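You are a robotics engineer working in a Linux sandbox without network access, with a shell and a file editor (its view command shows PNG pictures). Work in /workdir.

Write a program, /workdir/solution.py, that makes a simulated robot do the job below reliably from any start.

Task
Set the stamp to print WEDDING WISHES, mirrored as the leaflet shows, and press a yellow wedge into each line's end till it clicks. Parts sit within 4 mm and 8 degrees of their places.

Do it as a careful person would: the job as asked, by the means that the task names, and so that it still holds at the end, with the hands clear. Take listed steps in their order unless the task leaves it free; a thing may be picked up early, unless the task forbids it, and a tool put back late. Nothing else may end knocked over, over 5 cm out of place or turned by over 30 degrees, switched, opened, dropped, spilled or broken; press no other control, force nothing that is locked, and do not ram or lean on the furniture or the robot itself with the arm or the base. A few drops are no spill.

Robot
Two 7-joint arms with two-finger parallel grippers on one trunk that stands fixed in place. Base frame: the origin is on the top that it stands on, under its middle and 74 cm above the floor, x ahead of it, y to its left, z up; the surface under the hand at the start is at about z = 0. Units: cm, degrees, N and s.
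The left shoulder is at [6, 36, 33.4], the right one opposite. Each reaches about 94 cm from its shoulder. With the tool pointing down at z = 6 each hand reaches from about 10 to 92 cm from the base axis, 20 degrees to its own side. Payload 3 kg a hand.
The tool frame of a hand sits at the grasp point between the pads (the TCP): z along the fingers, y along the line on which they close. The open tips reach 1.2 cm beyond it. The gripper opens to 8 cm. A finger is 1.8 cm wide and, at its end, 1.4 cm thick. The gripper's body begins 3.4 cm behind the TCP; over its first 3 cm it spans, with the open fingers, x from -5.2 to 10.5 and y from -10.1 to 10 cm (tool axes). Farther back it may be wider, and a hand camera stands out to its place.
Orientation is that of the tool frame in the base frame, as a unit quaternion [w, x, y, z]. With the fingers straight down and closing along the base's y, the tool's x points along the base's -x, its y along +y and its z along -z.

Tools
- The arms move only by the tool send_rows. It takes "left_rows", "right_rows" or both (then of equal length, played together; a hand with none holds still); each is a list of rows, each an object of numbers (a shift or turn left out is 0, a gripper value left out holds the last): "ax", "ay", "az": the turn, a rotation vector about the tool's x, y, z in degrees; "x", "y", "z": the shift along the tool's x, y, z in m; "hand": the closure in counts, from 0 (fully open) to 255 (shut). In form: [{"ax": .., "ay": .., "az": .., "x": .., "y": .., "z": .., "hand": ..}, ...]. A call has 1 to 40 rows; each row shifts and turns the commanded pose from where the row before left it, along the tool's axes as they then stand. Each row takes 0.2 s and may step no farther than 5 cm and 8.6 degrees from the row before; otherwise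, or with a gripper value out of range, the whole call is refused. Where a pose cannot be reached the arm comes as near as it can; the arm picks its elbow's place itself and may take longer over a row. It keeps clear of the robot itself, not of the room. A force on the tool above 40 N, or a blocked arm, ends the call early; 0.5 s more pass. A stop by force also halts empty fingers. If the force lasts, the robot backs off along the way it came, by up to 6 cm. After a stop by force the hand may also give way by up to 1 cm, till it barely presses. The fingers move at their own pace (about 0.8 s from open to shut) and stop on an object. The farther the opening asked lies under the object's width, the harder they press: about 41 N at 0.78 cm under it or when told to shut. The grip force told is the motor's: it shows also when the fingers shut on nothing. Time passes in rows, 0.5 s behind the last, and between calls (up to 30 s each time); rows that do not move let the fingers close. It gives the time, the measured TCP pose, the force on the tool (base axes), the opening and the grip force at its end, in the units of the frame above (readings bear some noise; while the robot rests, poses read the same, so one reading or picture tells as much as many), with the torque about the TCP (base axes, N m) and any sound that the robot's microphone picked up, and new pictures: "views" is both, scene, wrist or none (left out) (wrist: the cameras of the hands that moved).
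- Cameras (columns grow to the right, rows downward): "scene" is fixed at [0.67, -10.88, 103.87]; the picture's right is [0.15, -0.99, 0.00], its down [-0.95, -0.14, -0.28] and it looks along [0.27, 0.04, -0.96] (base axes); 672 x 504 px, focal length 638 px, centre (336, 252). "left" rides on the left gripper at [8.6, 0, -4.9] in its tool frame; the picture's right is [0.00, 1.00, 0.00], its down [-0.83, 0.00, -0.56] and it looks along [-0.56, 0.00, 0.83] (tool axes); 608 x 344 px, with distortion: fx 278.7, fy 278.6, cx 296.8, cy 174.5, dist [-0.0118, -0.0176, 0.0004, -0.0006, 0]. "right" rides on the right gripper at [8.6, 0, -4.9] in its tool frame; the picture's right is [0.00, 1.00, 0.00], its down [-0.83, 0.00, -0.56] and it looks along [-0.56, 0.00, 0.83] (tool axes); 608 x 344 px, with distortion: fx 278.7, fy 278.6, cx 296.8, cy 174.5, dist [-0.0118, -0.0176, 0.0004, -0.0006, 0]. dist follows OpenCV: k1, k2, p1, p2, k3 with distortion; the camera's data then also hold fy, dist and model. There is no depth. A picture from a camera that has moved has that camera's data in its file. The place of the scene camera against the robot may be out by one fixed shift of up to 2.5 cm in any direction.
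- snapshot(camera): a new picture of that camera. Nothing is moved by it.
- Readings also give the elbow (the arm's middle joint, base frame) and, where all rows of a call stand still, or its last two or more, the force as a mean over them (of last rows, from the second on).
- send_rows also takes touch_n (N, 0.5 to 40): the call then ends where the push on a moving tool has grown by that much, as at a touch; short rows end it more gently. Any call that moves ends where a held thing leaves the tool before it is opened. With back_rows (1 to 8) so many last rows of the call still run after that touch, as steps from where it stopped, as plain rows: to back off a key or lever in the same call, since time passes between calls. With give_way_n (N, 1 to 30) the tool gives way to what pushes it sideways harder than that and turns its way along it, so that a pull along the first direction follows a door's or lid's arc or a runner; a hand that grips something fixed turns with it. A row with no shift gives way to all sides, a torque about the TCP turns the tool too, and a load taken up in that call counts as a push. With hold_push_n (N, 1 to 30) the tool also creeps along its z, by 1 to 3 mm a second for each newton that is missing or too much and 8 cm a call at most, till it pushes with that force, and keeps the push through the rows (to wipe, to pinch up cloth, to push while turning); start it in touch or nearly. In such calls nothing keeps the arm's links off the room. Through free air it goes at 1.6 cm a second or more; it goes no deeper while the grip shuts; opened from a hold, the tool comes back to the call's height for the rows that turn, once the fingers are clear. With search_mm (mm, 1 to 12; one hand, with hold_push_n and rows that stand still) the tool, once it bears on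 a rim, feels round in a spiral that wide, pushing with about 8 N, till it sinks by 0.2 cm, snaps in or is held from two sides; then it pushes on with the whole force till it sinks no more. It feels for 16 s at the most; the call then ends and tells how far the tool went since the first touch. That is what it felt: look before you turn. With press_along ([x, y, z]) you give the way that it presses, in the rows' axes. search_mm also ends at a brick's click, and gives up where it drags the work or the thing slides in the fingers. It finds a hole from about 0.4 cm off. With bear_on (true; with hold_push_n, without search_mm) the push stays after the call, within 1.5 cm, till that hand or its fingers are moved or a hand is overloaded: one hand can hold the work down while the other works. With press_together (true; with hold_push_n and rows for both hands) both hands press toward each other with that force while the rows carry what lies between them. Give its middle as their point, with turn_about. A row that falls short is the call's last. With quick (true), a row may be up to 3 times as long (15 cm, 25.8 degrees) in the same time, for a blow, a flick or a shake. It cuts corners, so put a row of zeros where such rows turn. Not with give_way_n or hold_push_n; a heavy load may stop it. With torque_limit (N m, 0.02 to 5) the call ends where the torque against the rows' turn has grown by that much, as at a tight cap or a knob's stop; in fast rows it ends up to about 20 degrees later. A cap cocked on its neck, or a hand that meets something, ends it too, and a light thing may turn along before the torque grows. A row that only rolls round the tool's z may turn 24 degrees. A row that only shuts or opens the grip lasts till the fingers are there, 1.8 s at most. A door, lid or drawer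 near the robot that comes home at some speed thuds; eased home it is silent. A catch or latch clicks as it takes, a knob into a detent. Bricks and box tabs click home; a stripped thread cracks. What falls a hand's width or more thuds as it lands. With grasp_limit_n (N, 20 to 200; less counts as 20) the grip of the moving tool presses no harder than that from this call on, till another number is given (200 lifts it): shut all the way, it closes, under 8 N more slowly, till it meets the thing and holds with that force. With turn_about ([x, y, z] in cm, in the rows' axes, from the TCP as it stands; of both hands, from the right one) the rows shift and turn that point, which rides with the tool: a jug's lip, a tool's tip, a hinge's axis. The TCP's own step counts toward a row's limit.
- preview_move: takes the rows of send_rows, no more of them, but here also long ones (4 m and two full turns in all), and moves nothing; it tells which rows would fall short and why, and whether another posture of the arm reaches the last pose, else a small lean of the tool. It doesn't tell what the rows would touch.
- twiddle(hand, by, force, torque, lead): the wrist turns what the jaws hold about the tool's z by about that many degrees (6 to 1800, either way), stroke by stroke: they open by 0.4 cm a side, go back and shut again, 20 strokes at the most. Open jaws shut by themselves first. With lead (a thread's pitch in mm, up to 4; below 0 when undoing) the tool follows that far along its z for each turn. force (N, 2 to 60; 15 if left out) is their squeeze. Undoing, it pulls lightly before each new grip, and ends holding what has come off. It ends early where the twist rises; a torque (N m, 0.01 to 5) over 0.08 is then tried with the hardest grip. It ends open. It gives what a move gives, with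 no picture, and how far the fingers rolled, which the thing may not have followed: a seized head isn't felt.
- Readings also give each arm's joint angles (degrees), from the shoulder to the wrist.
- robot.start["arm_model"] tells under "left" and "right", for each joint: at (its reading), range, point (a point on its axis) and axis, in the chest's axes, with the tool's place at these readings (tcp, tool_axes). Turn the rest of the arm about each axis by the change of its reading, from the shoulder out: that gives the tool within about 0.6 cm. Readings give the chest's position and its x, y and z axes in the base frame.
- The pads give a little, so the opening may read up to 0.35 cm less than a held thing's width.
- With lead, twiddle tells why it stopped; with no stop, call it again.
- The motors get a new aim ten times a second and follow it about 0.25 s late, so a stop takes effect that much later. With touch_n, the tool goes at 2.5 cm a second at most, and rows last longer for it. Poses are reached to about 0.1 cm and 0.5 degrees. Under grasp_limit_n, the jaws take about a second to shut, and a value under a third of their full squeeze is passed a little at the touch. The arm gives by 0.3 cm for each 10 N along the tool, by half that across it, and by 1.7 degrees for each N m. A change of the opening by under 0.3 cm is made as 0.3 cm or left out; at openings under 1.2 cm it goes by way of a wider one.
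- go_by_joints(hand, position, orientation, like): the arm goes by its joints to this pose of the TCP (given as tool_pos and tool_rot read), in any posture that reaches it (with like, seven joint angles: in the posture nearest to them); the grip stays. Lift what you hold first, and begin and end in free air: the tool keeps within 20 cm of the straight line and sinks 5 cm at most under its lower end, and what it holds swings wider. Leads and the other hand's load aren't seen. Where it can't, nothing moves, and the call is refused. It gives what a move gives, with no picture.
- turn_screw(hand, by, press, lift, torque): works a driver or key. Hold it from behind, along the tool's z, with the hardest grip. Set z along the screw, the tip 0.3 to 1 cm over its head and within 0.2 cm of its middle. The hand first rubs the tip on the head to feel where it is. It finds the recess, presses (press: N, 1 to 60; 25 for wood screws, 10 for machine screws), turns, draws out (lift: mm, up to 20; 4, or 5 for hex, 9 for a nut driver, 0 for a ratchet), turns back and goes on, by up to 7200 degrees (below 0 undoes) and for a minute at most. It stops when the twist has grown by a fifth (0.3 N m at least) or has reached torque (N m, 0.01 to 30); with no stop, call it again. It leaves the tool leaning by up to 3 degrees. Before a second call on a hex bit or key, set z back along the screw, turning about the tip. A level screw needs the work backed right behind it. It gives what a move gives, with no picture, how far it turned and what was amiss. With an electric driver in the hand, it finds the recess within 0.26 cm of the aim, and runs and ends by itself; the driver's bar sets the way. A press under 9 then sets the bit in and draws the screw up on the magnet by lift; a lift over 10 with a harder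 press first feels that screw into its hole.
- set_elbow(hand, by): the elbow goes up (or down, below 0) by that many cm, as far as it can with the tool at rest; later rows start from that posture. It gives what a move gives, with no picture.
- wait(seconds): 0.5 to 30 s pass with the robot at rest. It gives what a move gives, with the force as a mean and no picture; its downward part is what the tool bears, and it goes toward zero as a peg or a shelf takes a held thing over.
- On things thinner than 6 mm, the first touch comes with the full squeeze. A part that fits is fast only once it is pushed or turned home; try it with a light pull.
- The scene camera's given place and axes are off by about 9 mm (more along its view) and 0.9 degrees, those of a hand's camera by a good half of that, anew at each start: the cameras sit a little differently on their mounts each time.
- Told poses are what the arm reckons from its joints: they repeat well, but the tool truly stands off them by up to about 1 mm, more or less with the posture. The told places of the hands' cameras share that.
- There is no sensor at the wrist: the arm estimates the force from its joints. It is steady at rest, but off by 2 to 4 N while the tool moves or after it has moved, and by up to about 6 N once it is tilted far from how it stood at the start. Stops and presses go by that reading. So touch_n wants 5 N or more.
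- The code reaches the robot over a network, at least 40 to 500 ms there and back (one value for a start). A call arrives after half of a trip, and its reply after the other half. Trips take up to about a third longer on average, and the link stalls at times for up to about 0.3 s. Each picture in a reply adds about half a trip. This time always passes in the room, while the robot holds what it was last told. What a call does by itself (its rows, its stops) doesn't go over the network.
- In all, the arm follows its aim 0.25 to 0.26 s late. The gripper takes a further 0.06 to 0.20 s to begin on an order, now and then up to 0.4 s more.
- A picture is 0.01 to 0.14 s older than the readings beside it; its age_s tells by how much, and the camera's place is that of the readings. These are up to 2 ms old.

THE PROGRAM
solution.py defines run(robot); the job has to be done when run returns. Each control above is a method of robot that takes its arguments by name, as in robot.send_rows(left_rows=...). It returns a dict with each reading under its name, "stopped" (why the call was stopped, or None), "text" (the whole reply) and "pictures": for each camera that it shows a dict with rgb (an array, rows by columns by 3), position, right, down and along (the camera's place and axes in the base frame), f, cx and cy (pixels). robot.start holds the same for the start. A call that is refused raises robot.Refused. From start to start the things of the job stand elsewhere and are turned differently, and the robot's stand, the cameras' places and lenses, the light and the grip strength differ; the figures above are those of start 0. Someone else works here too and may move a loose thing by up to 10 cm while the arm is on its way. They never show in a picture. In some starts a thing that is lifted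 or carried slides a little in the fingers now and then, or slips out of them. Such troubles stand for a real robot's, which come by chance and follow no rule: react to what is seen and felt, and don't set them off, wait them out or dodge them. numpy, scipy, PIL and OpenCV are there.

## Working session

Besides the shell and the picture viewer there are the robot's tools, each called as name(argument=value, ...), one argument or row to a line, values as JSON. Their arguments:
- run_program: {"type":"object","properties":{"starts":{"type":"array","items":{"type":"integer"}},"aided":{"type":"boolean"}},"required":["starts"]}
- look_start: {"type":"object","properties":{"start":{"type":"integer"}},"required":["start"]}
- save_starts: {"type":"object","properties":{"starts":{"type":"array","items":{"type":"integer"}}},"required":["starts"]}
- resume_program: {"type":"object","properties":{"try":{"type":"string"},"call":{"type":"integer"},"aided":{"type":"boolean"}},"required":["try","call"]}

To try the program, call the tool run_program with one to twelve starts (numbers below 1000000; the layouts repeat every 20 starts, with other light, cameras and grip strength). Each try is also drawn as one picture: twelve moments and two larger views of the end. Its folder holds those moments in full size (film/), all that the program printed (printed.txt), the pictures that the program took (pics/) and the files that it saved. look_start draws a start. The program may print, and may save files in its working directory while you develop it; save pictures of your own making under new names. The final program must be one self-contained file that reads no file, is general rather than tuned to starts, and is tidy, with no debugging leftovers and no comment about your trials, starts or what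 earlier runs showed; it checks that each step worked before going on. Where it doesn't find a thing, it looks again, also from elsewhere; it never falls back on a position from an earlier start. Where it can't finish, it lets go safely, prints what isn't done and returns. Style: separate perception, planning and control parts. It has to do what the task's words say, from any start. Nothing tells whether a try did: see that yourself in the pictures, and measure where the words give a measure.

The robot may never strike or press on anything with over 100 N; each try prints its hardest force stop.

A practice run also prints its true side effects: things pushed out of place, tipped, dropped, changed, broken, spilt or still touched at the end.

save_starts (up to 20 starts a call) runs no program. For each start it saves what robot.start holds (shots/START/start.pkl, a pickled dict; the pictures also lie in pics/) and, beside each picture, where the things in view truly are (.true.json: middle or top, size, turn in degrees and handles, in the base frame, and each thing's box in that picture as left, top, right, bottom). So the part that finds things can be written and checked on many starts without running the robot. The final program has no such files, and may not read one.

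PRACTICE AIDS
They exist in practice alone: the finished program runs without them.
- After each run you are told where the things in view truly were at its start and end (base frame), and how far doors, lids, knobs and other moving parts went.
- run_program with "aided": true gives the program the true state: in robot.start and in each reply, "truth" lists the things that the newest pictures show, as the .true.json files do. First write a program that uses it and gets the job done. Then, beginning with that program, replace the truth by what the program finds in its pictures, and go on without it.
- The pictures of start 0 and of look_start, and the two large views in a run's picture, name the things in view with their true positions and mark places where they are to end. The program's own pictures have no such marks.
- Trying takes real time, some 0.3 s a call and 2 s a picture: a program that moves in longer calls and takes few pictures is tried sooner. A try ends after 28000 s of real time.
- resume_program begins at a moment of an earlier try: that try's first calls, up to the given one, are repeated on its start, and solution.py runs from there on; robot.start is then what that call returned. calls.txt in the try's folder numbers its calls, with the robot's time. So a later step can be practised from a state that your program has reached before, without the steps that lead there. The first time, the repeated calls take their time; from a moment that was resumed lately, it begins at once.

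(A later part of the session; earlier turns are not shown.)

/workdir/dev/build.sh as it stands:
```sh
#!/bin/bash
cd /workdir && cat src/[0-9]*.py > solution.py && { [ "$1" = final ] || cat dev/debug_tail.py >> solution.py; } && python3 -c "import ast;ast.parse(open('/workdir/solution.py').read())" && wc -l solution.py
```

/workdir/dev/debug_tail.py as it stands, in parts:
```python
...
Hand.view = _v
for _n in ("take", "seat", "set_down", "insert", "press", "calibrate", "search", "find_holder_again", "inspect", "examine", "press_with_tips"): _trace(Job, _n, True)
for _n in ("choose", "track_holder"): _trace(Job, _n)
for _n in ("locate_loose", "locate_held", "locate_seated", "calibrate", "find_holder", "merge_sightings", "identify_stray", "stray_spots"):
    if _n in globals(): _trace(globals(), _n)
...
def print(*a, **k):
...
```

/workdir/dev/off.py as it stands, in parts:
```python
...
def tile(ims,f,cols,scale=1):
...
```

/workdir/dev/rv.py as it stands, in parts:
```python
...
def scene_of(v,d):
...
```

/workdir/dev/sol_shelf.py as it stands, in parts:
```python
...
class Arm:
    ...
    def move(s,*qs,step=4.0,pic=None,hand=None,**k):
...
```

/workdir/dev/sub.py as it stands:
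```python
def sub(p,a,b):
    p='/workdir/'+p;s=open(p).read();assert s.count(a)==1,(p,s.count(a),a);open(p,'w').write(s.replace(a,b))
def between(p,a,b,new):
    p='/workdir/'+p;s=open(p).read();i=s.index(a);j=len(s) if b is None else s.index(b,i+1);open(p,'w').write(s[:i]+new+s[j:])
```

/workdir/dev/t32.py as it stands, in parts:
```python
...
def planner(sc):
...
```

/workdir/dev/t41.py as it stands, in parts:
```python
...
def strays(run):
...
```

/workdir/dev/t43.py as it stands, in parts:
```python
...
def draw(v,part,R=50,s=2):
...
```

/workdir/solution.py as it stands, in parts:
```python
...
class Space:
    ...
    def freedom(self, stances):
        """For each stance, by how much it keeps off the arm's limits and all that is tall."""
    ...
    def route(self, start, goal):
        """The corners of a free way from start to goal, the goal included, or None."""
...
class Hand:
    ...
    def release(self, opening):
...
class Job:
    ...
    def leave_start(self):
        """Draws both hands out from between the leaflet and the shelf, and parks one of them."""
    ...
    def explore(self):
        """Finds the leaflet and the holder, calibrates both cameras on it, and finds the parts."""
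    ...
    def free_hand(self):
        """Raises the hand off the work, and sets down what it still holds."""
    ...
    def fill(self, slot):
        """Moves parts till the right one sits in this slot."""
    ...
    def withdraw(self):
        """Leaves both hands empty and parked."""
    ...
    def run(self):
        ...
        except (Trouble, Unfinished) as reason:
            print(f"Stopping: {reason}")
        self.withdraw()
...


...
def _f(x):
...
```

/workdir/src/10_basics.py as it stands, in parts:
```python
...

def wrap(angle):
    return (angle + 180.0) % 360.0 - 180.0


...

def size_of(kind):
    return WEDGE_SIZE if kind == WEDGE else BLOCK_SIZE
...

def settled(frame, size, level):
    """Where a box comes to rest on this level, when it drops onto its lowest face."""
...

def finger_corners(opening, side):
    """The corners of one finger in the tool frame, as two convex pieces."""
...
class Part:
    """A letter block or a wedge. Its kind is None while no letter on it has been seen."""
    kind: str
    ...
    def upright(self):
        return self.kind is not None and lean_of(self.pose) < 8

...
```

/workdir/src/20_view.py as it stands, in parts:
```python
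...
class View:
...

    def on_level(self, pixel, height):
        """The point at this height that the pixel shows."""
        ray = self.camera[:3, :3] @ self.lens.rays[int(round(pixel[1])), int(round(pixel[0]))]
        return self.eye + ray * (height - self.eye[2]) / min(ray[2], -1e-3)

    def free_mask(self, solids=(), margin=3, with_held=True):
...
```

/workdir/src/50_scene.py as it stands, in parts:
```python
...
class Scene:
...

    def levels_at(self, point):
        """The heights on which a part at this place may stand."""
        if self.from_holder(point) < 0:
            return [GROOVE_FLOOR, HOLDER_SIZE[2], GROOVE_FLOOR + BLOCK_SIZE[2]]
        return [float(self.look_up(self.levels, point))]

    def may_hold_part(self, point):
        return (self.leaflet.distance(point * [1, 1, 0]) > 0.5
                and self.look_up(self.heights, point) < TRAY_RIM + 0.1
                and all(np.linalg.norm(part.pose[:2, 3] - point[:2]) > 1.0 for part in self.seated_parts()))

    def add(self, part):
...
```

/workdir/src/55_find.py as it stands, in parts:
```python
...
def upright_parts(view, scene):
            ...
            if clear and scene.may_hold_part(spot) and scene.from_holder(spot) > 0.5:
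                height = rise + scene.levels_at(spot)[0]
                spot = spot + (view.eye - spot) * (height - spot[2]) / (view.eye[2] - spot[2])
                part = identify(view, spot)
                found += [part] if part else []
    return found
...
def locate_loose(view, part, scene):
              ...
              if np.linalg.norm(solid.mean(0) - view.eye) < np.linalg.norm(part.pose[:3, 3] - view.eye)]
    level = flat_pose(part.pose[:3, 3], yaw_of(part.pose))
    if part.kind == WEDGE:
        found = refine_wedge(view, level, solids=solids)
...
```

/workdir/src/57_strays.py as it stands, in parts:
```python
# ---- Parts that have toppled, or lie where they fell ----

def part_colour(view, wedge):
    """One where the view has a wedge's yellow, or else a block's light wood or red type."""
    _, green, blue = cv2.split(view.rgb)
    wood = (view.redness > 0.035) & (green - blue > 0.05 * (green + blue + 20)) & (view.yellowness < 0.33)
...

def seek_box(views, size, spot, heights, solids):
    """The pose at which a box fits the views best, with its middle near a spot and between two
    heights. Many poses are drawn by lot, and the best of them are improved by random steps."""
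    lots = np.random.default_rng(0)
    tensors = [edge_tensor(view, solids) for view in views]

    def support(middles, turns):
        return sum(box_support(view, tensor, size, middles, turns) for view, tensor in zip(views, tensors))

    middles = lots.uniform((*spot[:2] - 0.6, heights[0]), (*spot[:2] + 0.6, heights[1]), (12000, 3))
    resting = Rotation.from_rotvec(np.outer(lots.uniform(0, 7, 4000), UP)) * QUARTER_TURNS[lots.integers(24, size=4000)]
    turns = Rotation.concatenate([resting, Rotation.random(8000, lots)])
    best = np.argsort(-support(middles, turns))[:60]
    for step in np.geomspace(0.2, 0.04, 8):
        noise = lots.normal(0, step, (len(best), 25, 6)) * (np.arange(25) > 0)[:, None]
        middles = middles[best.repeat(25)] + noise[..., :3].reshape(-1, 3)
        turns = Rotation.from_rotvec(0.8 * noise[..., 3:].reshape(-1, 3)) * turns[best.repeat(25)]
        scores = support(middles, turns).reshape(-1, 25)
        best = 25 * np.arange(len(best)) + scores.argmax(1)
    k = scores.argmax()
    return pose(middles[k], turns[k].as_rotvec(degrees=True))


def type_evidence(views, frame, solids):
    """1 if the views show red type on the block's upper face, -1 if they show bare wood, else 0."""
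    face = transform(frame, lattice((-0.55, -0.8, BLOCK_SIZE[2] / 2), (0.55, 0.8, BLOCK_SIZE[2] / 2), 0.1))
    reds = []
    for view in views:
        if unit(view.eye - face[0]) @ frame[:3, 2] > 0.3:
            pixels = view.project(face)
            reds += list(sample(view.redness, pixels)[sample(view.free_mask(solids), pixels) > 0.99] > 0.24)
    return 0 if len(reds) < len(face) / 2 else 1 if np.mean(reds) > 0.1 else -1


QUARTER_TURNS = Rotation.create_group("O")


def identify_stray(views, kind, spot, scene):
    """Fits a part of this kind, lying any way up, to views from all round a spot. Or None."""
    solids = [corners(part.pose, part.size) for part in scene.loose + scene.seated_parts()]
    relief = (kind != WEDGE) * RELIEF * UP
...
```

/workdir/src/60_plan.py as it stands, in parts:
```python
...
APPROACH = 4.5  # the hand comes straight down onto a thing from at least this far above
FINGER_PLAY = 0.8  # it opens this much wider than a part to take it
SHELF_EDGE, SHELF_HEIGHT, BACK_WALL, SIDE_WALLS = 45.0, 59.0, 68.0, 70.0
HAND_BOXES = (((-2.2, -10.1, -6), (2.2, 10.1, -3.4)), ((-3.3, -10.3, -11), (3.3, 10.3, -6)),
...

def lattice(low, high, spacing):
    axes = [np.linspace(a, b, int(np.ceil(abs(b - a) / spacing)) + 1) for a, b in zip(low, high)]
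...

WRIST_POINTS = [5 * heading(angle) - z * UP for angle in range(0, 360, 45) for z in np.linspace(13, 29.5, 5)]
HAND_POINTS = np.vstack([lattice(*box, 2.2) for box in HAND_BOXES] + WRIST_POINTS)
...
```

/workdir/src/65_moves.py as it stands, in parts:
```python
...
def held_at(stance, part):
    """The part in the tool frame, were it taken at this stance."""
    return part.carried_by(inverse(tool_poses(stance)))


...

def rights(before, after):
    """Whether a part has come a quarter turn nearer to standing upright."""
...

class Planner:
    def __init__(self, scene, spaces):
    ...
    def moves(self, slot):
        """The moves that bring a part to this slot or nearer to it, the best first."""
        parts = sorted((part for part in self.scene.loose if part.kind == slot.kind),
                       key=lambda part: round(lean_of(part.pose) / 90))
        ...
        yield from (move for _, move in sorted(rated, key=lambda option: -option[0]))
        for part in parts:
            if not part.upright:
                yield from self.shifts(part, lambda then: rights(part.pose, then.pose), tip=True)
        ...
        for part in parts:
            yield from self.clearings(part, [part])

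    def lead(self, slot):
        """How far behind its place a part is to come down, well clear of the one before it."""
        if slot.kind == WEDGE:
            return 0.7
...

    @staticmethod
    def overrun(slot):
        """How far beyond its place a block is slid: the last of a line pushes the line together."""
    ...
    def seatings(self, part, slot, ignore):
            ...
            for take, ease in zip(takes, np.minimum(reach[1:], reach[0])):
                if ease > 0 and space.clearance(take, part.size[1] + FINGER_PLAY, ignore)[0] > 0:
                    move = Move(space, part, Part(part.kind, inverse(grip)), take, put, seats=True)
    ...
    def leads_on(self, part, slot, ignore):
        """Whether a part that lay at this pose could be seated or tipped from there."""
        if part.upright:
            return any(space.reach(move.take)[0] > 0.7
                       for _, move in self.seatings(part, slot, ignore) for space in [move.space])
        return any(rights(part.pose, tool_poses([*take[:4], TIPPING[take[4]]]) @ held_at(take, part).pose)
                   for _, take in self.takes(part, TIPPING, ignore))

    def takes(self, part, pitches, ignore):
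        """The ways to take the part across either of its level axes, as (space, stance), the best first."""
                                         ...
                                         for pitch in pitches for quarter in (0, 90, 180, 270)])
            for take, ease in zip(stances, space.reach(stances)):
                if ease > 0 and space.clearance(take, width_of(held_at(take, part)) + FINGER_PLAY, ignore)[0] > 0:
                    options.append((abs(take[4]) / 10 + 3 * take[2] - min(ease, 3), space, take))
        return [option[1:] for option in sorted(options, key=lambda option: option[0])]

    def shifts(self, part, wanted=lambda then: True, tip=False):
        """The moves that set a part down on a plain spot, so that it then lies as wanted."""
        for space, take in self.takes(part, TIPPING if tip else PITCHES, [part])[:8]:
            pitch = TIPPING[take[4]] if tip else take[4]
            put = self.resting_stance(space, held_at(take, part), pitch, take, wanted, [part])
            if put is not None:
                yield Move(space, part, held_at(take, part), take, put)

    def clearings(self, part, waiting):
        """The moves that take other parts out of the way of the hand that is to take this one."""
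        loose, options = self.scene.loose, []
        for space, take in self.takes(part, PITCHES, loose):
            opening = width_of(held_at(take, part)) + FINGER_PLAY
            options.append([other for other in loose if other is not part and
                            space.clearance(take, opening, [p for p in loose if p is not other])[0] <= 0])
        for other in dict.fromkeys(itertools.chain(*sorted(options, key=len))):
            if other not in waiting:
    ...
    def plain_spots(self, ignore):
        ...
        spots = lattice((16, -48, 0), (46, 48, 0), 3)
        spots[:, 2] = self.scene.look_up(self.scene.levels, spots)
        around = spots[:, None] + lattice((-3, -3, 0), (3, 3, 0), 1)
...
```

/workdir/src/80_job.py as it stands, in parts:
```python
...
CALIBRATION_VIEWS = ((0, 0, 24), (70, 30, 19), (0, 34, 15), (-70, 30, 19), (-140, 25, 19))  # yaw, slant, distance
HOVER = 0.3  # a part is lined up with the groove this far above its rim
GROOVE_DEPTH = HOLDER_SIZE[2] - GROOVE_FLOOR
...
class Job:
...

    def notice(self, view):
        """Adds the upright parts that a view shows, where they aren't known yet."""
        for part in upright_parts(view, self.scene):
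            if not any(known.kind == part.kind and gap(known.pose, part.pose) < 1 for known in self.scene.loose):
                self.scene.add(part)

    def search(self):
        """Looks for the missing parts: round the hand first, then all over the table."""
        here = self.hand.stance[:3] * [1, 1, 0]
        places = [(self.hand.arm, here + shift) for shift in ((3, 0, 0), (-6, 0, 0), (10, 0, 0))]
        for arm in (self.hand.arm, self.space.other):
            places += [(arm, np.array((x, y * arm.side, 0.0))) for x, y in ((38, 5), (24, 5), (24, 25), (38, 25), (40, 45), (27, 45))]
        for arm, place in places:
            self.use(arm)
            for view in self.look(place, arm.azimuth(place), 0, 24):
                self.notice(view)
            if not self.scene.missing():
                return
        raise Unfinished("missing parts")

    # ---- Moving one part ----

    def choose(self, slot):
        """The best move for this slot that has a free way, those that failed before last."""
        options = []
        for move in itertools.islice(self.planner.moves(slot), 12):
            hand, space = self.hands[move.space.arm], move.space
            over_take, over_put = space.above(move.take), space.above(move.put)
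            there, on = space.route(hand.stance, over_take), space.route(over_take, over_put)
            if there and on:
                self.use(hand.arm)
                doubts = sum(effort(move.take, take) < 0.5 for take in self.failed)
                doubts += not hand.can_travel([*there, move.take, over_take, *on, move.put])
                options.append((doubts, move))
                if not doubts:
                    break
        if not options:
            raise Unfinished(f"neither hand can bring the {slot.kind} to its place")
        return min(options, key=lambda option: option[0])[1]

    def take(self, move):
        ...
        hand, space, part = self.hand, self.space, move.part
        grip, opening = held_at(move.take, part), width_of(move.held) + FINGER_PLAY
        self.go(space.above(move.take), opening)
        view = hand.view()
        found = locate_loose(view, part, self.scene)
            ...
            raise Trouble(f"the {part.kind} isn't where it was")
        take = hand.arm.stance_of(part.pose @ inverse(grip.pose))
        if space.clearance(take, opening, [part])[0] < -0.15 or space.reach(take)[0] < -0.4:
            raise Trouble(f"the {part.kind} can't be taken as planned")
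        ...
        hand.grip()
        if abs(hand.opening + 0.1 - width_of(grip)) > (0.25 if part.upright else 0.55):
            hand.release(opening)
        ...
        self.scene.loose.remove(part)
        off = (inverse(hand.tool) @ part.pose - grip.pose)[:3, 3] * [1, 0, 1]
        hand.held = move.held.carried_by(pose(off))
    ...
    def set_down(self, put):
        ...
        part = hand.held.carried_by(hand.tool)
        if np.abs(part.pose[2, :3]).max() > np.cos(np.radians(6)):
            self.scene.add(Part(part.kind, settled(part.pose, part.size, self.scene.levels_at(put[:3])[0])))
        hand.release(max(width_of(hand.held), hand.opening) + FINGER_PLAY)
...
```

```bash
cd /workdir && python3 - <<'EOF'
import sys;sys.path.insert(0,'dev')
from sub import *
p='src/57_strays.py'
s=open(p).read()
a=s.index('def seek_box');s=s[:a]+'''def seek_box(views, size, spot, heights, solids):
    """The pose at which a box fits the views best, with its middle between two heights, near the
    first view's line of sight to a spot. Poses are drawn by lot, and the best improved by random steps."""
    lots = np.random.default_rng(0)
    tensors = [edge_tensor(view, solids) for view in views]

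    def support(middles, turns):
        return sum(box_support(view, tensor, size, middles, turns) for view, tensor in zip(views, tensors))

    middles = views[0].toward(spot, lots.uniform(*heights, (16000, 1))) + lots.normal(0, (0.45, 0.45, 0), (16000, 3))
    resting = Rotation.from_rotvec(lots.uniform(0, 7, (6000, 1)) * UP) * QUARTER_TURNS[lots.integers(24, size=6000)]
    turns = Rotation.concatenate([resting, Rotation.random(10000, lots)])
    best = np.argsort(-support(middles, turns))[:80]
    for step in np.geomspace(0.2, 0.04, 8):
        noise = lots.normal(0, step, (len(best), 25, 6)) * (np.arange(25) > 0)[:, None]
        middles = middles[best.repeat(25)] + noise[..., :3].reshape(-1, 3)
        turns = Rotation.from_rotvec(0.8 * noise[..., 3:].reshape(-1, 3)) * turns[best.repeat(25)]
        scores = support(middles, turns).reshape(-1, 25)
        best = 25 * np.arange(len(best)) + scores.argmax(1)
    return pose(middles[scores.argmax()], turns[scores.argmax()].as_rotvec(degrees=True))


def share_of(views, feature, points, solids):
    """The mean of a feature at those of the points that the views show; None if they show few."""
    values = [value for view in views for value in sample(feature(view), view.project(points))[
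        sample(view.free_mask(solids), view.project(points)) > 0.99]]
    return np.mean(values) if len(values) > len(points) / 2 else None


def type_evidence(views, frame, solids):
    """1 if the views show red type on the block's upper face, -1 if they show bare wood, else 0."""
    face = transform(frame, lattice((-0.55, -0.8, BLOCK_SIZE[2] / 2), (0.55, 0.8, BLOCK_SIZE[2] / 2), 0.1))
    facing = [view for view in views if unit(view.eye - face[0]) @ frame[:3, 2] > 0.3]
    share = share_of(facing, lambda view: (view.redness > 0.24).astype(np.float32), face, solids)
    return 0 if share is None else np.sign(share - 0.1)


def identify_stray(views, kind, spot, scene):
    """Fits a part of this kind, lying any way up, to the view that showed a spot and to views
    from all round it. Gives None where that is no such part."""
    solids = [corners(part.pose, part.size) for part in scene.loose + scene.seated_parts()]
    relief = (kind != WEDGE) * RELIEF * UP
    heights = (0.5, 5.5 if scene.from_holder(spot) < 2 else 2.3)
    body = seek_box(views, size_of(kind) - relief, spot, heights, solids)
    turns = [pose(turn=turn.as_rotvec(degrees=True)) for turn in QUARTER_TURNS if turn.apply((1, 0, 0)).sum() > 0]
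    fits = [fit_box(views, kind, body @ turn @ pose(relief / 2), (0.3, 0.3, 0.3, 8, 8, 8), solids, reaches=(6, 4, 3, 2))
            for turn in turns]
    part = max(fits, key=lambda fit: fit.score - min(tilt_of(fit.pose), 6) / 60
               + (kind != WEDGE and type_evidence(views, fit.pose, solids) / 3))
    core = transform(part.pose, lattice(-0.3 * part.size, 0.3 * part.size, 0.4))
    part.colour = share_of(views, lambda view: part_colour(view, kind == WEDGE), core, solids)
    return part
'''
s=s.replace('# ---- Parts that have toppled, or lie where they fell ----\n','# ---- Parts that have toppled, or lie where they fell ----\n\nQUARTER_TURNS = Rotation.create_group("O")\n\n')
open(p,'w').write(s)
sub('src/20_view.py','''    def on_level(self, pixel, height):
        """The point at this height that the pixel shows."""
        ray = self.camera[:3, :3] @ self.lens.rays[int(round(pixel[1])), int(round(pixel[0]))]
        return self.eye + ray * (height - self.eye[2]) / min(ray[2], -1e-3)
''','''    def toward(self, point, height):
        """Where the line of sight to a point is at this height."""
        return point + (self.eye - point) * (height - point[2]) / (self.eye[2] - point[2])
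''')
sub('src/55_find.py','''                height = rise + scene.levels_at(spot)[0]
                spot = spot + (view.eye - spot) * (height - spot[2]) / (view.eye[2] - spot[2])
                part = identify(view, spot)
''','''                part = identify(view, view.toward(spot, rise + scene.levels_at(spot)[0]))
''')
sub('src/10_basics.py','''def wrap(angle):''','''def tilt_of(frame):
    """The angle between the vertical and the nearest of the frame's axes."""
    return np.degrees(np.arccos(min(np.abs(frame[2, :3]).max(), 1)))


def wrap(angle):''')
s=open('src/60_plan.py').read()
a=s.index('def lattice');b=s.index('WRIST_POINTS =');lat=s[a:b];open('src/60_plan.py','w').write(s[:a]+s[b:])
sub('src/10_basics.py','def size_of(kind):',lat+'def size_of(kind):')
EOF
grep -n "on_level" src/*.py; cd dev && cat > t44.py <<'EOF'
from t43 import *
ims=[];F=[]
for run in sys.argv[1:]:
    V,d,S_=strays(run);SV=[v for v in V if v.r.get('tag')=='search']
    for c,t,vs in S_:
        sc=scene_of(vs[0],d);kind=WEDGE if 'wedge' in t['name'] else t['name'][7].upper();res=[]
        for sv in SV:
            for s,p in stray_spots(sv,sc,kind==WEDGE):
                if s>.15 and np.linalg.norm(sv.project(p)-sv.project(c))<20:
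                    f=identify_stray([sv]+vs[1:],kind,p,sc);res.append(f"{np.linalg.norm(f.pose[:3,3]-c):.2f}/{lean_of(f.pose):.0f}/s{f.score:.2f}/c{f.colour or 0:.2f}")
        print(kind,len(vs),t['tilt'],*res)
        T=[t for v in vs for t in v.r['truth']]
        for w in (0,1):
            for s,p in stray_spots(vs[0],sc,w):
                if np.linalg.norm(p[:2]-c[:2])<8 and not any(np.linalg.norm(p[:2]-t['centre'][:2])<2 and (('wedge' if w else 'block') in t['name']) for t in T):
                    f=identify_stray(vs,WEDGE if w else 'D',p,sc);F.append((f.score,f.colour or 0,w,s,draw(vs[0],f)))
F.sort(key=lambda f:-f[0]);print(len(F),[tuple(round(float(x),2) for x in f[:4]) for f in F[:20]])
tile([f[4] for f in F[:20]],'/workdir/tmp/g.png',10,.8)
EOF
python3 t44.py 017_start211 017_start212 017_start214 017_start216
```

```text
D 5 90 0.11/88/s0.75/c1.00 0.12/88/s0.83/c1.00
N 5 90 0.12/89/s0.84/c1.00 0.13/89/s0.77/c1.00 0.13/89/s0.85/c1.00 0.14/89/s0.75/c1.00
I 5 180 0.15/179/s0.68/c1.00 0.15/179/s0.64/c1.00 0.15/180/s0.67/c1.00
H 5 90 0.10/89/s0.64/c1.00 0.11/89/s0.59/c1.00 0.09/89/s0.64/c1.00
wedge 5 90 0.82/86/s0.53/c0.87
wedge 5 180 0.17/180/s0.75/c1.00 0.15/180/s0.60/c1.00
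D 5 90 0.11/89/s0.69/c1.00
G 5 90 0.05/90/s0.47/c1.00 0.05/90/s0.55/c1.00 0.05/90/s0.58/c1.00
H 3 144 0.23/127/s0.75/c0.95 0.24/127/s0.79/c0.95 0.26/126/s0.82/c0.95
S 5 90 0.11/91/s0.62/c1.00 0.12/90/s0.67/c1.00
wedge 5 180 0.11/179/s0.69/c1.00 0.10/179/s0.77/c1.00
wedge 5 90 0.12/89/s0.83/c0.97 0.12/89/s0.89/c0.98 0.12/89/s0.83/c0.98 0.12/89/s0.86/c0.98
I 3 180 0.06/180/s0.75/c1.00 0.06/179/s0.78/c1.00
S 3 90 0.12/89/s0.81/c1.00 0.05/90/s0.83/c1.00
H 5 90 0.06/90/s0.68/c1.00 0.06/90/s0.67/c1.00 0.07/90/s0.72/c1.00
wedge 5 63 0.07/64/s0.86/c1.00 0.07/63/s0.80/c1.00 0.07/64/s0.78/c1.00 0.07/63/s0.87/c1.00
wedge 3 90 0.09/90/s0.82/c1.00 0.06/90/s0.89/c1.00
D 5 180 0.09/179/s0.66/c1.00 0.09/179/s0.67/c1.00 0.08/179/s0.62/c1.00 0.09/179/s0.67/c1.00
I 3 116 0.11/114/s0.78/c0.98
N 3 90 0.17/90/s0.74/c0.96 0.17/89/s0.70/c0.96
G 5 90 0.17/90/s0.70/c1.00 0.17/90/s0.70/c1.00 0.18/90/s0.68/c1.00
H 5 39 0.18/37/s0.65/c1.00 0.20/39/s0.54/c1.00
S 4 90 0.15/89/s0.74/c1.00 0.17/89/s0.59/c1.00 0.16/89/s0.72/c1.00
wedge 5 90 0.13/89/s0.84/c0.96 0.13/89/s0.75/c0.96 0.12/89/s0.85/c0.96 0.13/89/s0.80/c0.96
wedge 5 111 0.10/110/s0.89/c1.00 0.09/110/s0.89/c1.00 0.09/111/s0.77/c1.00 0.09/111/s0.92/c1.00 0.08/110/s0.84/c1.00
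33 [(0.56, 0.0, 1.0, 0.08), (0.52, 0.73, 1.0, 0.29), (0.47, 0.87, 0.0, 0.06), (0.42, 0.83, 1.0, 0.3), (0.41, 0.54, 1.0, 0.36), (0.37, 0.55, 1.0, 0.24), (0.36, 0.46, 1.0, 0.2), (0.36, 0.7, 0.0, 0.18), (0.35, 0.31, 0.0, 0.07), (0.33, 0.7, 1.0, 0.25), (0.33, 0.63, 1.0, 0.22), (0.31, 0.74, 0.0, 0.24), (0.31, 0.73, 0.0, 0.05), (0.3, 0.79, 0.0, 0.07), (0.29, 0.93, 0.0, 0.05), (0.29, 0.84, 0.0, 0.13), (0.29, 0.47, 0.0, 0.05), (0.28, 0.99, 0.0, 0.08), (0.27, 0.5, 0.0, 0.07), (0.26, 0.45, 1.0, 0.24)]
```

```bash
cd /workdir && python3 - <<'EOF'
import sys;sys.path.insert(0,'dev')
from sub import *
between('src/10_basics.py','def settled(','def finger_corners','''def squared(frame, direction):
    """The frame turned in its place, as little as brings one of its axes along the direction."""
    axes = np.vstack([frame[:3, :3].T, -frame[:3, :3].T])
    axis = axes[np.argmax(axes @ direction)]
    turn = unit(np.cross(axis, direction)) * np.degrees(np.arccos(min(axis @ direction, 1.0)))
    return pose(frame[:3, 3], turn) @ pose(turn=turn_of(frame))


def settled(frame, size, level):
    """Where a box comes to rest on this level, when it drops onto its lowest face."""
    frame = squared(frame, UP)
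    return shifted(frame, UP * (level - corners(frame, size)[:, 2].min()))


''')
sub('src/10_basics.py','''    """A letter block or a wedge. Its kind is None while no letter on it has been seen."""''','''    """A letter block or a wedge. A block that hides its type goes by a letter that is missing."""''')
sub('src/10_basics.py','return self.kind is not None and lean_of(self.pose) < 8','return lean_of(self.pose) < 8')
sub('src/57_strays.py','''    part.colour = share_of(views, lambda view: part_colour(view, kind == WEDGE), core, solids)
    return part
''','''    coloured = share_of(views, lambda view: part_colour(view, kind == WEDGE), core, solids)
    if part.score < 0.45 or not coloured or coloured < 0.92:
        return None
    return Part(kind, squared(part.pose, UP), part.score) if tilt_of(part.pose) < 4 else part
''')
sub('src/57_strays.py','(0.45, 0.45, 0)','(0.55, 0.55, 0)')
sub('src/50_scene.py','''    def levels_at(self, point):
        """The heights on which a part at this place may stand."""
        if self.from_holder(point) < 0:
            return [GROOVE_FLOOR, HOLDER_SIZE[2], GROOVE_FLOOR + BLOCK_SIZE[2]]
        return [float(self.look_up(self.levels, point))]

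    def may_hold_part(self, point):
        return (self.leaflet.distance(point * [1, 1, 0]) > 0.5
                and self.look_up(self.heights, point) < TRAY_RIM + 0.1
                and all(np.linalg.norm(part.pose[:2, 3] - point[:2]) > 1.0 for part in self.seated_parts()))
''','''    def level_at(self, points):
        """The height of the table or the tray."""
        return self.look_up(self.levels, points)

    def on_holder(self, part):
        return self.from_holder(part.pose[:3, 3]) < 1.0

    def may_hold_part(self, point):
        return self.leaflet.distance(point * [1, 1, 0]) > 0.5 and self.look_up(self.heights, point) < TRAY_RIM + 0.1
''')
sub('src/55_find.py','scene.levels_at(spot)[0]','scene.level_at(spot)')
sub('src/55_find.py','''    level = flat_pose(part.pose[:3, 3], yaw_of(part.pose))
''','''    if not part.upright or scene.on_holder(part):
        found = fit_box([view], part.kind, part.pose, (0.3, 0.3, 0, 0, 0, 5), solids, reaches=(6, 4, 3, 2))
        return found if found.score > 0.4 else None
    level = flat_pose(part.pose[:3, 3], yaw_of(part.pose))
''')
sub('src/65_moves.py','self.scene.look_up(self.scene.levels, spots)','self.scene.level_at(spots)')
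sub('src/80_job.py','''        if np.abs(part.pose[2, :3]).max() > np.cos(np.radians(6)):
            self.scene.add(Part(part.kind, settled(part.pose, part.size, self.scene.levels_at(put[:3])[0])))''','''        if tilt_of(part.pose) < 6:
            self.scene.add(Part(part.kind, settled(part.pose, part.size, self.scene.level_at(put[:3]))))''')
# planner
sub('src/60_plan.py','''FINGER_PLAY = 0.8  # it opens this much wider than a part to take it
''','''FINGER_PLAY, TIGHT_PLAY = 0.8, 0.5  # it opens this much wider than a part; less so on the holder
''')
sub('src/60_plan.py','''    @staticmethod
    def placed(''','''    def opening_for(self, stance, part):
        """How wide the fingers open to take the part at this stance."""
        span = np.abs(tool_poses(stance)[:3, 1] @ part.pose[:3, :3]) @ part.size
        return span + (TIGHT_PLAY if self.scene.on_holder(part) else FINGER_PLAY)

    def spare(self, stance, part, ignore):
        """The clearance of the hand as it comes to take the part at this stance."""
        return self.clearance(stance, self.opening_for(stance, part), ignore)[0] + 0.17 * self.scene.on_holder(part)

    @staticmethod
    def placed(''')
p='src/65_moves.py'
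sub(p,'''    """The part in the tool frame, were it taken at this stance."""
    return part.carried_by(inverse(tool_poses(stance)))
''','''    """The part in the tool frame, once the fingers have shut on it at this stance."""
    return Part(part.kind, squared(inverse(tool_poses(stance)) @ part.pose, np.array([0, 1, 0])))
''')
between(p,'def rights(','class Planner','')
between(p,'        parts = sorted((part for part in self.scene.loose if part.kind == slot.kind),','        for part in parts:\n            yield from self.shifts(part, lambda then: gap(','''        for part in filter(self.scene.on_holder, self.scene.loose):
            yield from self.shifts(part)
        parts = sorted((part for part in self.scene.loose if part.kind == slot.kind),
                       key=lambda part: round(lean_of(part.pose) / 90))
        rated = [option for part in parts if part.upright for option in self.seatings(part, slot, [part])]
        yield from (move for _, move in sorted(rated, key=lambda option: -option[0]))
        for part in parts:
            yield from self.shifts(part, tip=True)
            yield from self.shifts(part, lambda then: self.leads_on(then, slot, [part]))
''')
sub(p,'space.clearance(take, part.size[1] + FINGER_PLAY, ignore)[0] > 0','space.spare(take, part, ignore) > 0')
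between(p,'        if part.upright:\n            return any(space.reach','    def takes(','''        if part.upright:
            return any(move.space.reach(move.take)[0] > 0.7 for _, move in self.seatings(part, slot, ignore))
        return bool(self.tipping_takes(part, ignore))

''')
between(p,'            for take, ease in zip(stances, space.reach(stances)):\n                if ease > 0 and space.clearance(take, width_of','            pitch = TIPPING[take[4]] if tip','''            for take, ease in zip(stances, space.reach(stances)):
                askew = np.degrees(np.arccos(min(np.abs(tool_poses(take)[:3, 1] @ part.pose[:3, :3]).max(), 1)))
                if ease > 0 and space.spare(take, part, ignore) > 0:
                    options.append((askew / 3 + abs(take[4]) / 10 + 3 * take[2] - min(ease, 3), space, take))
        return [option[1:] for option in sorted(options, key=lambda option: option[0])]

    def tipping_takes(self, part, ignore):
        """The ways to take the part from which it can be turned a quarter nearer to upright."""
        takes = self.takes(part, TIPPING, ignore) if lean_of(part.pose) > 60 else []
        return [(space, take) for space, take in takes if lean_of(part.pose) - 55
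                > lean_of(tool_poses([*take[:4], TIPPING[take[4]]]) @ held_at(take, part).pose)]

    def shifts(self, part, wanted=lambda then: True, tip=False):
        """The moves that set a part down on a plain spot, so that it then lies as wanted."""
        for space, take in (self.tipping_takes(part, [part]) if tip else self.takes(part, PITCHES, [part]))[:8]:
''')
between(p,'            opening = width_of(held_at(take, part)) + FINGER_PLAY\n','        for other in dict.fromkeys','''            options.append([other for other in loose if other is not part
                            and space.spare(take, part, [p for p in loose if p is not other]) <= 0])
''')
p='src/80_job.py'
between(p,'    def notice(self, view):','    # ---- Moving one part','''    def notice(self, view):
        """Adds the upright letters that a view shows, where they aren't known yet. Wedges are left
        out, since it takes views from all round to tell which way up one of them stands."""
        for part in upright_parts(view, self.scene):
            known = any(other.kind == part.kind and gap(other.pose, part.pose) < 1 for other in self.scene.loose)
            if not known and part.kind != WEDGE:
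                self.scene.add(part)

    def search(self):
        """Looks for the missing parts: round the hand first, then all over the table, twice."""
        arm, here = self.hand.arm, self.hand.stance[:3] * [1, 1, 0]
        near = [(arm, here + shift) for shift in ((2, 0, 0), (-7, 0, 0), (9, 0, 0))]
        everywhere = [(arm, np.array((x, y * arm.side, 0.0))) for arm in (arm, self.space.other) for x, y in SEARCH_PLACES]
        for places, slant, least in ((near, 0, 0.17), (everywhere, 0, 0.12), (near + everywhere, 22, 0.05)):
            views = []
            for arm, place in places:
                self.use(arm)
                for view in self.look(place, arm.azimuth(place), slant, 24):
                    self.notice(view)
                    views.append(view)
                if not self.scene.missing():
                    return
            for wedge in (False, True):
                self.examine_spots(views, wedge, least, len(places))
            if not self.scene.missing():
                return
        raise Unfinished(f"can't find: {', '.join(self.scene.missing())}")

    def examine_spots(self, views, wedge, least, most):
        """Looks from all round at the likeliest spots that the views show, while blocks (or wedges) are missing."""
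        seen = []
        while len(seen) < most:
            kinds = [kind for kind in self.scene.missing() if (kind == WEDGE) == wedge]
            spots = [(contrast, view, spot) for view in views * bool(kinds)
                     for contrast, spot in stray_spots(view, self.scene, wedge)
                     if contrast > least and all(np.linalg.norm(spot - other) > 1.2 for other in seen)]
            if not spots:
                return
            _, view, spot = max(spots, key=lambda option: option[0])
            seen.append(spot)
            if spot[1] * self.hand.arm.side < -12:
                self.use(self.space.other)
            target = view.toward(spot, self.scene.height_at(spot) + 1)
            closer = [close for yaw, slant, distance in EXAMINING_VIEWS
                      for close in self.look(target, self.hand.arm.azimuth(target) + yaw, slant, distance, 30)]
            part = identify_stray([view, *closer], kinds[0], spot, self.scene) if len(closer) > 1 else None
            if part is not None:
                self.scene.loose.append(part)

''')
sub(p,'HOVER = 0.3','''SEARCH_PLACES = ((38, 5), (22, 5), (22, 25), (38, 25), (42, 45), (24, 47))
EXAMINING_VIEWS = ((0, 0, 17), (-90, 42, 14), (0, 42, 14), (90, 42, 14), (180, 42, 14))
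HOVER = 0.3''')
sub(p,'''        grip, opening = held_at(move.take, part), width_of(move.held) + FINGER_PLAY
''','''        grip, opening = inverse(tool_poses(move.take)) @ part.pose, space.opening_for(move.take, part)
''')
sub(p,'part.pose @ inverse(grip.pose)','part.pose @ inverse(grip)')
sub(p,'space.clearance(take, opening, [part])[0] < -0.15','space.spare(take, part, [part]) < -0.15')
sub(p,'width_of(grip)) >','width_of(move.held)) >')
sub(p,'part.pose - grip.pose)','part.pose - grip)')
sub('dev/debug_tail.py','"examine", ','"examine_spots", ')
sub('dev/debug_tail.py',', "stray_spots")',')')
EOF
grep -n "levels_at\|rights(" src/*.py; sed -n 1,60p src/65_moves.py | head -5; python3 - <<'EOF'
import sys;sys.path.insert(0,'/workdir/dev')
from t43 import *
from t32 import planner
for run in ['017_start211','017_start212','017_start214','017_start216']:
    V,d,S_=strays(run)
    for c,t,vs in S_:
        sc=scene_of(vs[0],d);kind=WEDGE if 'wedge' in t['name'] else t['name'][7].upper()
        f=identify_stray(vs,kind,np.array([*c[:2],2.0]),sc)
        if f is None: print(kind,c,None);continue
        sc.loose=[p for p in sc.loose if p.kind!=kind]+[f];P=planner(sc);slot=[s for s in SLOTS if s.kind==kind][0]
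        t0=time.time();ms=list(itertools.islice(P.moves(slot),3));dt=time.time()-t0
        loc=[locate_loose(v,f,sc) for v in vs[1:]]
        print(kind,c,round(lean_of(f.pose)),'H' if sc.on_holder(f) else '',[l and round(float(l.score),2) for l in loc],len(ms),f'{dt:.1f}s',*[f"{m.space.arm.name[0]} {m.part.kind} {m.take[2:].round(1)}>{m.put.round(1)}" for m in ms[:1]])
EOF
```

```text
# ---- Which part to take next, how, and where to put it ----

PITCHES = (0, 15, -15, 30, -25, 38, 45, 50)
TIPPING = {45: -25, -25: 45}  # a part that is taken and let go at these pitches drops onto its next face
BLOCK_GRIP, WEDGE_GRIP = (-0.25, 0, 1.37), (-0.4, 0, 1.45)  # the TCP in the frame of a part to be seated
D [32.7  2.1  0.9] 90  [0.96, 0.92, 0.84, 0.76] 3 0.3s r D [  2.4 117.5  45. ]>[ 34.   12.    2.2 120.  -25. ]
N [ 35.8 -20.3   1.1] 90  [0.89, 0.66, 0.66, 0.86] 3 0.5s l N [   2.5 -149.1  -25. ]>[  37.   -18.     1.9 -120.    45. ]
I [ 43.8 -24.9   1.1] 180  [0.76, 0.67, 0.71, 0.62] 3 0.2s l I [  3.  -36.8 -25. ]>[ 34.  -18.    2.1 -30.   45. ]
H [23.5 -9.   3.6] 90 H [0.69, 0.62, 0.67, 0.76] 3 0.1s l H [   4.4 -168.7    0. ]>[  37.     0.     1.8 -120.     0. ]
wedge [32.4 12.4  1. ] None
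wedge [28.1 -5.8  2.7] 180 H [0.84, 0.78, 0.76, 0.69] 3 0.1s l wedge [4.1 1.3 0. ]>[37.   0.   2.3 -0.   0. ]
D [ 46.5 -26.7   1.3] 90  [0.92, 0.8, 0.92, 0.51] 3 0.2s l D [ 2.7 33.6  0. ]>[37.   0.   2.3 30.   0. ]
G [29.4  3.3  1.1] 90  [0.69, 0.62, 0.78, 0.8] 3 0.3s l G [   1.9 -108.2   15. ]>[ 34.    3.    1.9 -90.   15. ]
H [16.8 -9.2  1.3] 127  [0.76, 1.0] 1 0.4s l H [  3.5 -36.5  30. ]>[ 34.    3.    3.1 -30.   30. ]
S [40.8 -3.   0.9] 90  [0.84, 0.72, 0.8, 0.73] 3 0.3s r S [  2.3 110.4 -25. ]>[37.   0.   1.8 90.  45. ]
wedge [45.6 33.6  1.3] 180  [0.74, 0.8, 0.8, 0.82] 3 0.6s l wedge [   3.  -155.2  -25. ]>[  37.     6.     1.9 -120.    45. ]
wedge [ 34.7 -21.4   0.6] 90  [0.84, 0.88, 1.0, 0.92] 0 0.2s
I [ 31.3 -30.8   1.5] 180  [0.8, 0.8] 3 0.9s l I [   3.4 -145.2  -25. ]>[ 40.   -3.    1.9 -90.   45. ]
S [14.4 -0.3  0.9] 90  [0.76, 0.8] 0 0.2s
H [25.9  7.9  3.1] 90 H [0.6, 0.75, 0.8, 1.0] 3 0.1s r H [ 4.3 70.1  0. ]>[40.  -3.   2.5 60.   0. ]
wedge [28.8  6.   2.9] 64 H [0.73, 0.68, 1.0, 1.0] 3 0.1s r wedge [ 4.  37.2  0. ]>[40.  -3.   2.1 30.   0. ]
wedge [ 22.8 -14.9   1. ] 90  [0.96, 0.76] 0 0.2s
D [26.6 11.8  1.5] 180  [0.58, 0.71, 0.69, 0.71] 3 0.1s r D [  3.3 180.9 -25. ]>[ 31.    3.    2.1 150.   45. ]
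I [24.6 27.5  1.6] 114  [0.6, 0.73] 3 0.1s r I [  3.  176.5 -25. ]>[ 34.    3.    1.9 150.   45. ]
N [30.  31.8  1.5] 90  [0.84, 0.76] 3 0.1s l N [ 2.4 73.8 45. ]>[  28.     0.     1.7 -150.   -25. ]
G [ 39.3 -18.5   1.1] 90  [0.72, 0.92, 0.8, 0.88] 3 0.2s l G [ 1.8 19.   0. ]>[40.   3.   1.8 30.   0. ]
H [34.8 -5.   3.4] 37 H [0.73, 0.93, 1.0, 0.52] 3 0.1s l H [  4.6 -43.9   0. ]>[ 37.    3.    2.7 -30.    0. ]
S [ 35.3 -36.3   1.5] 90  [0.64, 0.76, 0.67] 3 0.2s r S [ 2.3 34.6 15. ]>[34.   3.   1.9 30.  15. ]
wedge [32.1  6.8  0.6] 90  [0.76, 0.82, 0.89, 0.87] 3 0.2s r wedge [  1.7 100.7   0. ]>[34.   3.   1.7 90.   0. ]
wedge [ 30.5 -11.    3.3] 110 H [0.93, 0.78, 1.0, 0.82] 3 0.1s l wedge [  5.3 -31.1   0. ]>[ 37.    3.    3.3 -30.    0. ]
```

```bash
cd /workdir && python3 - <<'EOF'
import sys;sys.path.insert(0,'/workdir/dev')
from t43 import *
from t32 import planner
V,d,S_=strays('017_start212')
c,t,vs=S_[5]
sc=scene_of(vs[0],d);f=identify_stray(vs,WEDGE,np.array([*c[:2],2.0]),sc);sc.loose=[p for p in sc.loose if p.kind!=WEDGE]+[f];P=planner(sc)
print(f.pose.round(2))
print([(s.arm.name,k.round(1)) for s,k in P.takes(f,PITCHES,[f])][:5])
print([(s.arm.name,k.round(1)) for s,k in P.tipping_takes(f,[f])])
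for y in (0,):
  for x in (25,31,37):
    n=0
    for yaw in range(0,360,30):
        g=Part(WEDGE,flat_pose((x,y,0),yaw)@pose((0,0,.6),(0,90,0)));sc.holder=flat_pose((30,30,0),0);sc.loose=[g];sc.levels[:]=0;sc.heights[:]=0
        tk=P.tipping_takes(g,[g]);n+=bool(tk)
        print(x,yaw,sorted({(s.arm.name[0],k[4]) for s,k in tk}),len(list(P.shifts(g,tip=True)))) if x==31 else 0
    print(x,n)
EOF
```

```text
[[ -0.     0.76  -0.65  34.7 ]
 [ -0.    -0.65  -0.76 -21.51]
 [ -1.    -0.     0.     0.58]
 [  0.     0.     0.     1.  ]]
[]
[]
25 7
31 0 [('l', np.float64(-25.0)), ('l', np.float64(45.0)), ('r', np.float64(-25.0)), ('r', np.float64(45.0))] 0
31 30 [('l', np.float64(-25.0)), ('l', np.float64(45.0)), ('r', np.float64(-25.0)), ('r', np.float64(45.0))] 0
31 60 [('l', np.float64(-25.0)), ('r', np.float64(-25.0)), ('r', np.float64(45.0))] 0
31 90 [('r', np.float64(45.0))] 0
31 120 [('r', np.float64(45.0))] 0
31 150 [('r', np.float64(45.0))] 0
31 180 [] 0
31 210 [('l', np.float64(45.0))] 0
31 240 [('l', np.float64(45.0))] 0
31 270 [('l', np.float64(45.0))] 0
31 300 [('l', np.float64(-25.0)), ('l', np.float64(45.0)), ('r', np.float64(-25.0))] 0
31 330 [('l', np.float64(-25.0)), ('l', np.float64(45.0)), ('r', np.float64(-25.0)), ('r', np.float64(45.0))] 0
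31 11
37 11
```

```bash
cd /workdir && python3 - <<'EOF'
import sys;sys.path.insert(0,'dev')
from sub import *
p='src/65_moves.py'
between(p,'    def takes(self','            pitch = TIPPING[take[4]] if tip','''    def takes(self, part, pitches, ignore, back=0.0, least=0.0):
        """The ways to take the part across either of its level axes, as (space, stance), the best
        first. The TCP lies by back toward the wrist's side, and the least clearance is as given."""
        level, top = np.sort(corners(part.pose, part.size)[:, 2])[[0, -1]]
        axis = part.pose[:3, np.argmin(np.abs(part.pose[2, :3]))]
        yaws, options = np.degrees(np.arctan2(axis[1], axis[0])) + np.arange(0, 360, 90), []
        stances = [(*(part.pose[:3, 3] + back * np.sign(pitch) * heading(yaw))[:2], tips + tip_drop(pitch), yaw, pitch)
                   for tips in np.linspace(level + 0.55, top - 0.68, 3) for pitch in pitches for yaw in yaws]
        for space in self.spaces:
            for take, ease in zip(space.arm.unwound(stances), space.reach(space.arm.unwound(stances))):
                spare = space.spare(take, part, ignore) if ease > 0 else -np.inf
                askew = np.degrees(np.arccos(min(np.abs(tool_poses(take)[:3, 1] @ part.pose[:3, :3]).max(), 1)))
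                if spare > least:
                    cost = askew / 3 + abs(take[4]) / 10 + 3 * take[2] - min(ease, 3) - 10 * min(spare, 0)
                    options.append((cost, space, take))
        return [option[1:] for option in sorted(options, key=lambda option: option[0])]

    def tipping_takes(self, part, ignore):
        """The ways to take the part from which it can be turned a quarter nearer to upright."""
        takes = self.takes(part, TIPPING, ignore, back=0.55) if lean_of(part.pose) > 60 else []
        return [(space, take) for space, take in takes if lean_of(part.pose) - 55
                > lean_of(tool_poses([*take[:4], TIPPING[take[4]]]) @ held_at(take, part).pose)]

    def shifts(self, part, wanted=lambda then: True, tip=False, least=0.0):
        """The moves that set a part down on a plain spot, so that it then lies as wanted."""
        takes = self.tipping_takes(part, [part]) if tip else self.takes(part, PITCHES, [part], least=least)
        for space, take in takes[:8]:
''')
sub(p,'''            yield from self.clearings(part, [part])

''','''            yield from self.clearings(part, [part])
        for part in parts:  # as a last resort, the fingers feel their way down beside a rim
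            yield from self.shifts(part, least=-TRAY_RIM)

''')
p='src/80_job.py'
sub(p,'''        self.go(space.above(move.take), opening)
''','''        least = min(space.spare(move.take, part, [part]), 0) - 0.15
        self.go(space.above(move.take), opening)
''')
sub(p,'space.spare(take, part, [part]) < -0.15','space.spare(take, part, [part]) < least')
EOF
python3 - <<'EOF'
import sys;sys.path.insert(0,'/workdir/dev')
from t43 import *
from t32 import planner
V,d,S_=strays('017_start212')
c,t,vs=S_[5]
sc=scene_of(vs[0],d);P=planner(sc)
for kind,turn in ((WEDGE,(0,90,0)),(WEDGE,(90,0,0)),(WEDGE,(180,0,0)),('D',(0,90,0)),('D',(90,0,0)),('D',(180,0,0))):
    out=set()
    for yaw in range(0,360,60):
        g=Part(kind,settled(flat_pose((33,0,0),yaw)@pose((0,0,.6),turn),size_of(kind),0));sc.holder=flat_pose((30,30,0),0);sc.loose=[g];sc.levels[:]=0;sc.heights[:]=0
        for m in P.shifts(g,tip=True): out.add((int(m.take[4]),round(float(m.take[2]-tip_drop(m.take[4])),2),round(float(m.put[2]-tip_drop(m.put[4])),2)))
    print(kind,turn,sorted(out))
EOF
```

```text
wedge (0, 90, 0) [(-25, 0.52, 0.56), (-25, 0.53, 0.56), (-25, 0.54, 0.56), (-25, 0.55, 0.57), (45, 0.52, 0.58), (45, 0.53, 0.59), (45, 0.54, 0.59), (45, 0.55, 0.59)]
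wedge (90, 0, 0) [(-25, 0.55, 0.57), (-25, 1.03, 0.73), (-25, 1.52, 0.9), (45, 0.55, 0.59), (45, 1.03, 0.76), (45, 1.04, 0.76), (45, 1.52, 0.92)]
wedge (180, 0, 0) [(-25, 0.55, 0.29), (-25, 0.55, 0.76), (-25, 0.84, 0.38), (-25, 0.84, 0.85), (-25, 1.12, 0.48), (-25, 1.12, 0.95), (45, 0.55, 0.31), (45, 0.55, 0.78)]
D (0, 90, 0) [(-25, 0.55, 0.76), (-25, 0.84, 0.85), (-25, 1.12, 0.95), (45, 0.55, 0.78), (45, 0.84, 0.88), (45, 1.12, 0.97)]
D (90, 0, 0) [(-25, 0.55, 0.76), (-25, 1.04, 0.92), (-25, 1.52, 1.09), (45, 0.55, 0.78), (45, 1.03, 0.94), (45, 1.04, 0.94), (45, 1.52, 1.11)]
D (180, 0, 0) [(-25, 0.55, 0.57), (-25, 0.55, 0.76), (-25, 1.03, 0.73), (-25, 1.03, 0.92), (-25, 1.04, 0.92), (-25, 1.52, 0.9), (45, 0.55, 0.59), (45, 0.55, 0.78)]
```

```bash
cd /workdir && cat > dev/drop_tail.py <<'EOF'

def _drop(job, rng, kind, where, low):
    sc=job.scene
    try:
        move=[m for p in sc.loose if p.kind==kind and p.upright for m in itertools.islice(job.planner.shifts(p),1)][0]
        job.use(move.space.arm); job.take(move); hand=job.hand
        for _ in range(300):
            if where=="h": p=transform(sc.holder,(rng.uniform(-7,5),rng.uniform(-3,3),0))
            else: p=np.array([rng.uniform(25,42),rng.uniform(-35,35),0])
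            if where!="h" and sc.from_holder(p)<3: continue
            st=hand.arm.unwound([*p[:2],rng.uniform(7.5,8.5),rng.uniform(0,360),np.clip(move.take[4]+rng.choice([0,15] if low else [-25,35,45]),-25,60)])
            if job.space.freedom(st)[0]>1 and job.space.route(hand.stance,st): break
        job.go(st); hand.release(5); _log("DROP",kind,where,_f(p))
    except Exception as e: print(kind,repr(e)); job.free_hand()
def _run(robot):
    job=Job(robot)
    try:
        job.leave_start(); job.explore(); h=job.scene.holder[:2,3]
        plain=job.scene.missing() or any(np.linalg.norm(h-q)<.6 for q in PLAIN)
        rng=np.random.default_rng(int(abs(h[0])*1000))
        when=[] if plain else [int(k) for k in rng.choice(13,NDROP,replace=False)]+[13+int(rng.integers(2))]
        for k,slot in enumerate(SLOTS):
            if k in when: _drop(job,rng,slot.kind,"h" if rng.random()<.5 else "t",rng.random()<.4)
            job.fill(slot)
    except (Trouble, Unfinished) as reason: print(f"Stopping: {reason}")
    job.withdraw()
EOF
bash dev/build.sh; cat dev/drop_tail.py >> solution.py; echo 'PLAIN=[(28.5,-12.1),(32.5,-13.5),(32.1,-8.3)];NDROP=4' >> solution.py
```

```text
2027 solution.py
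```

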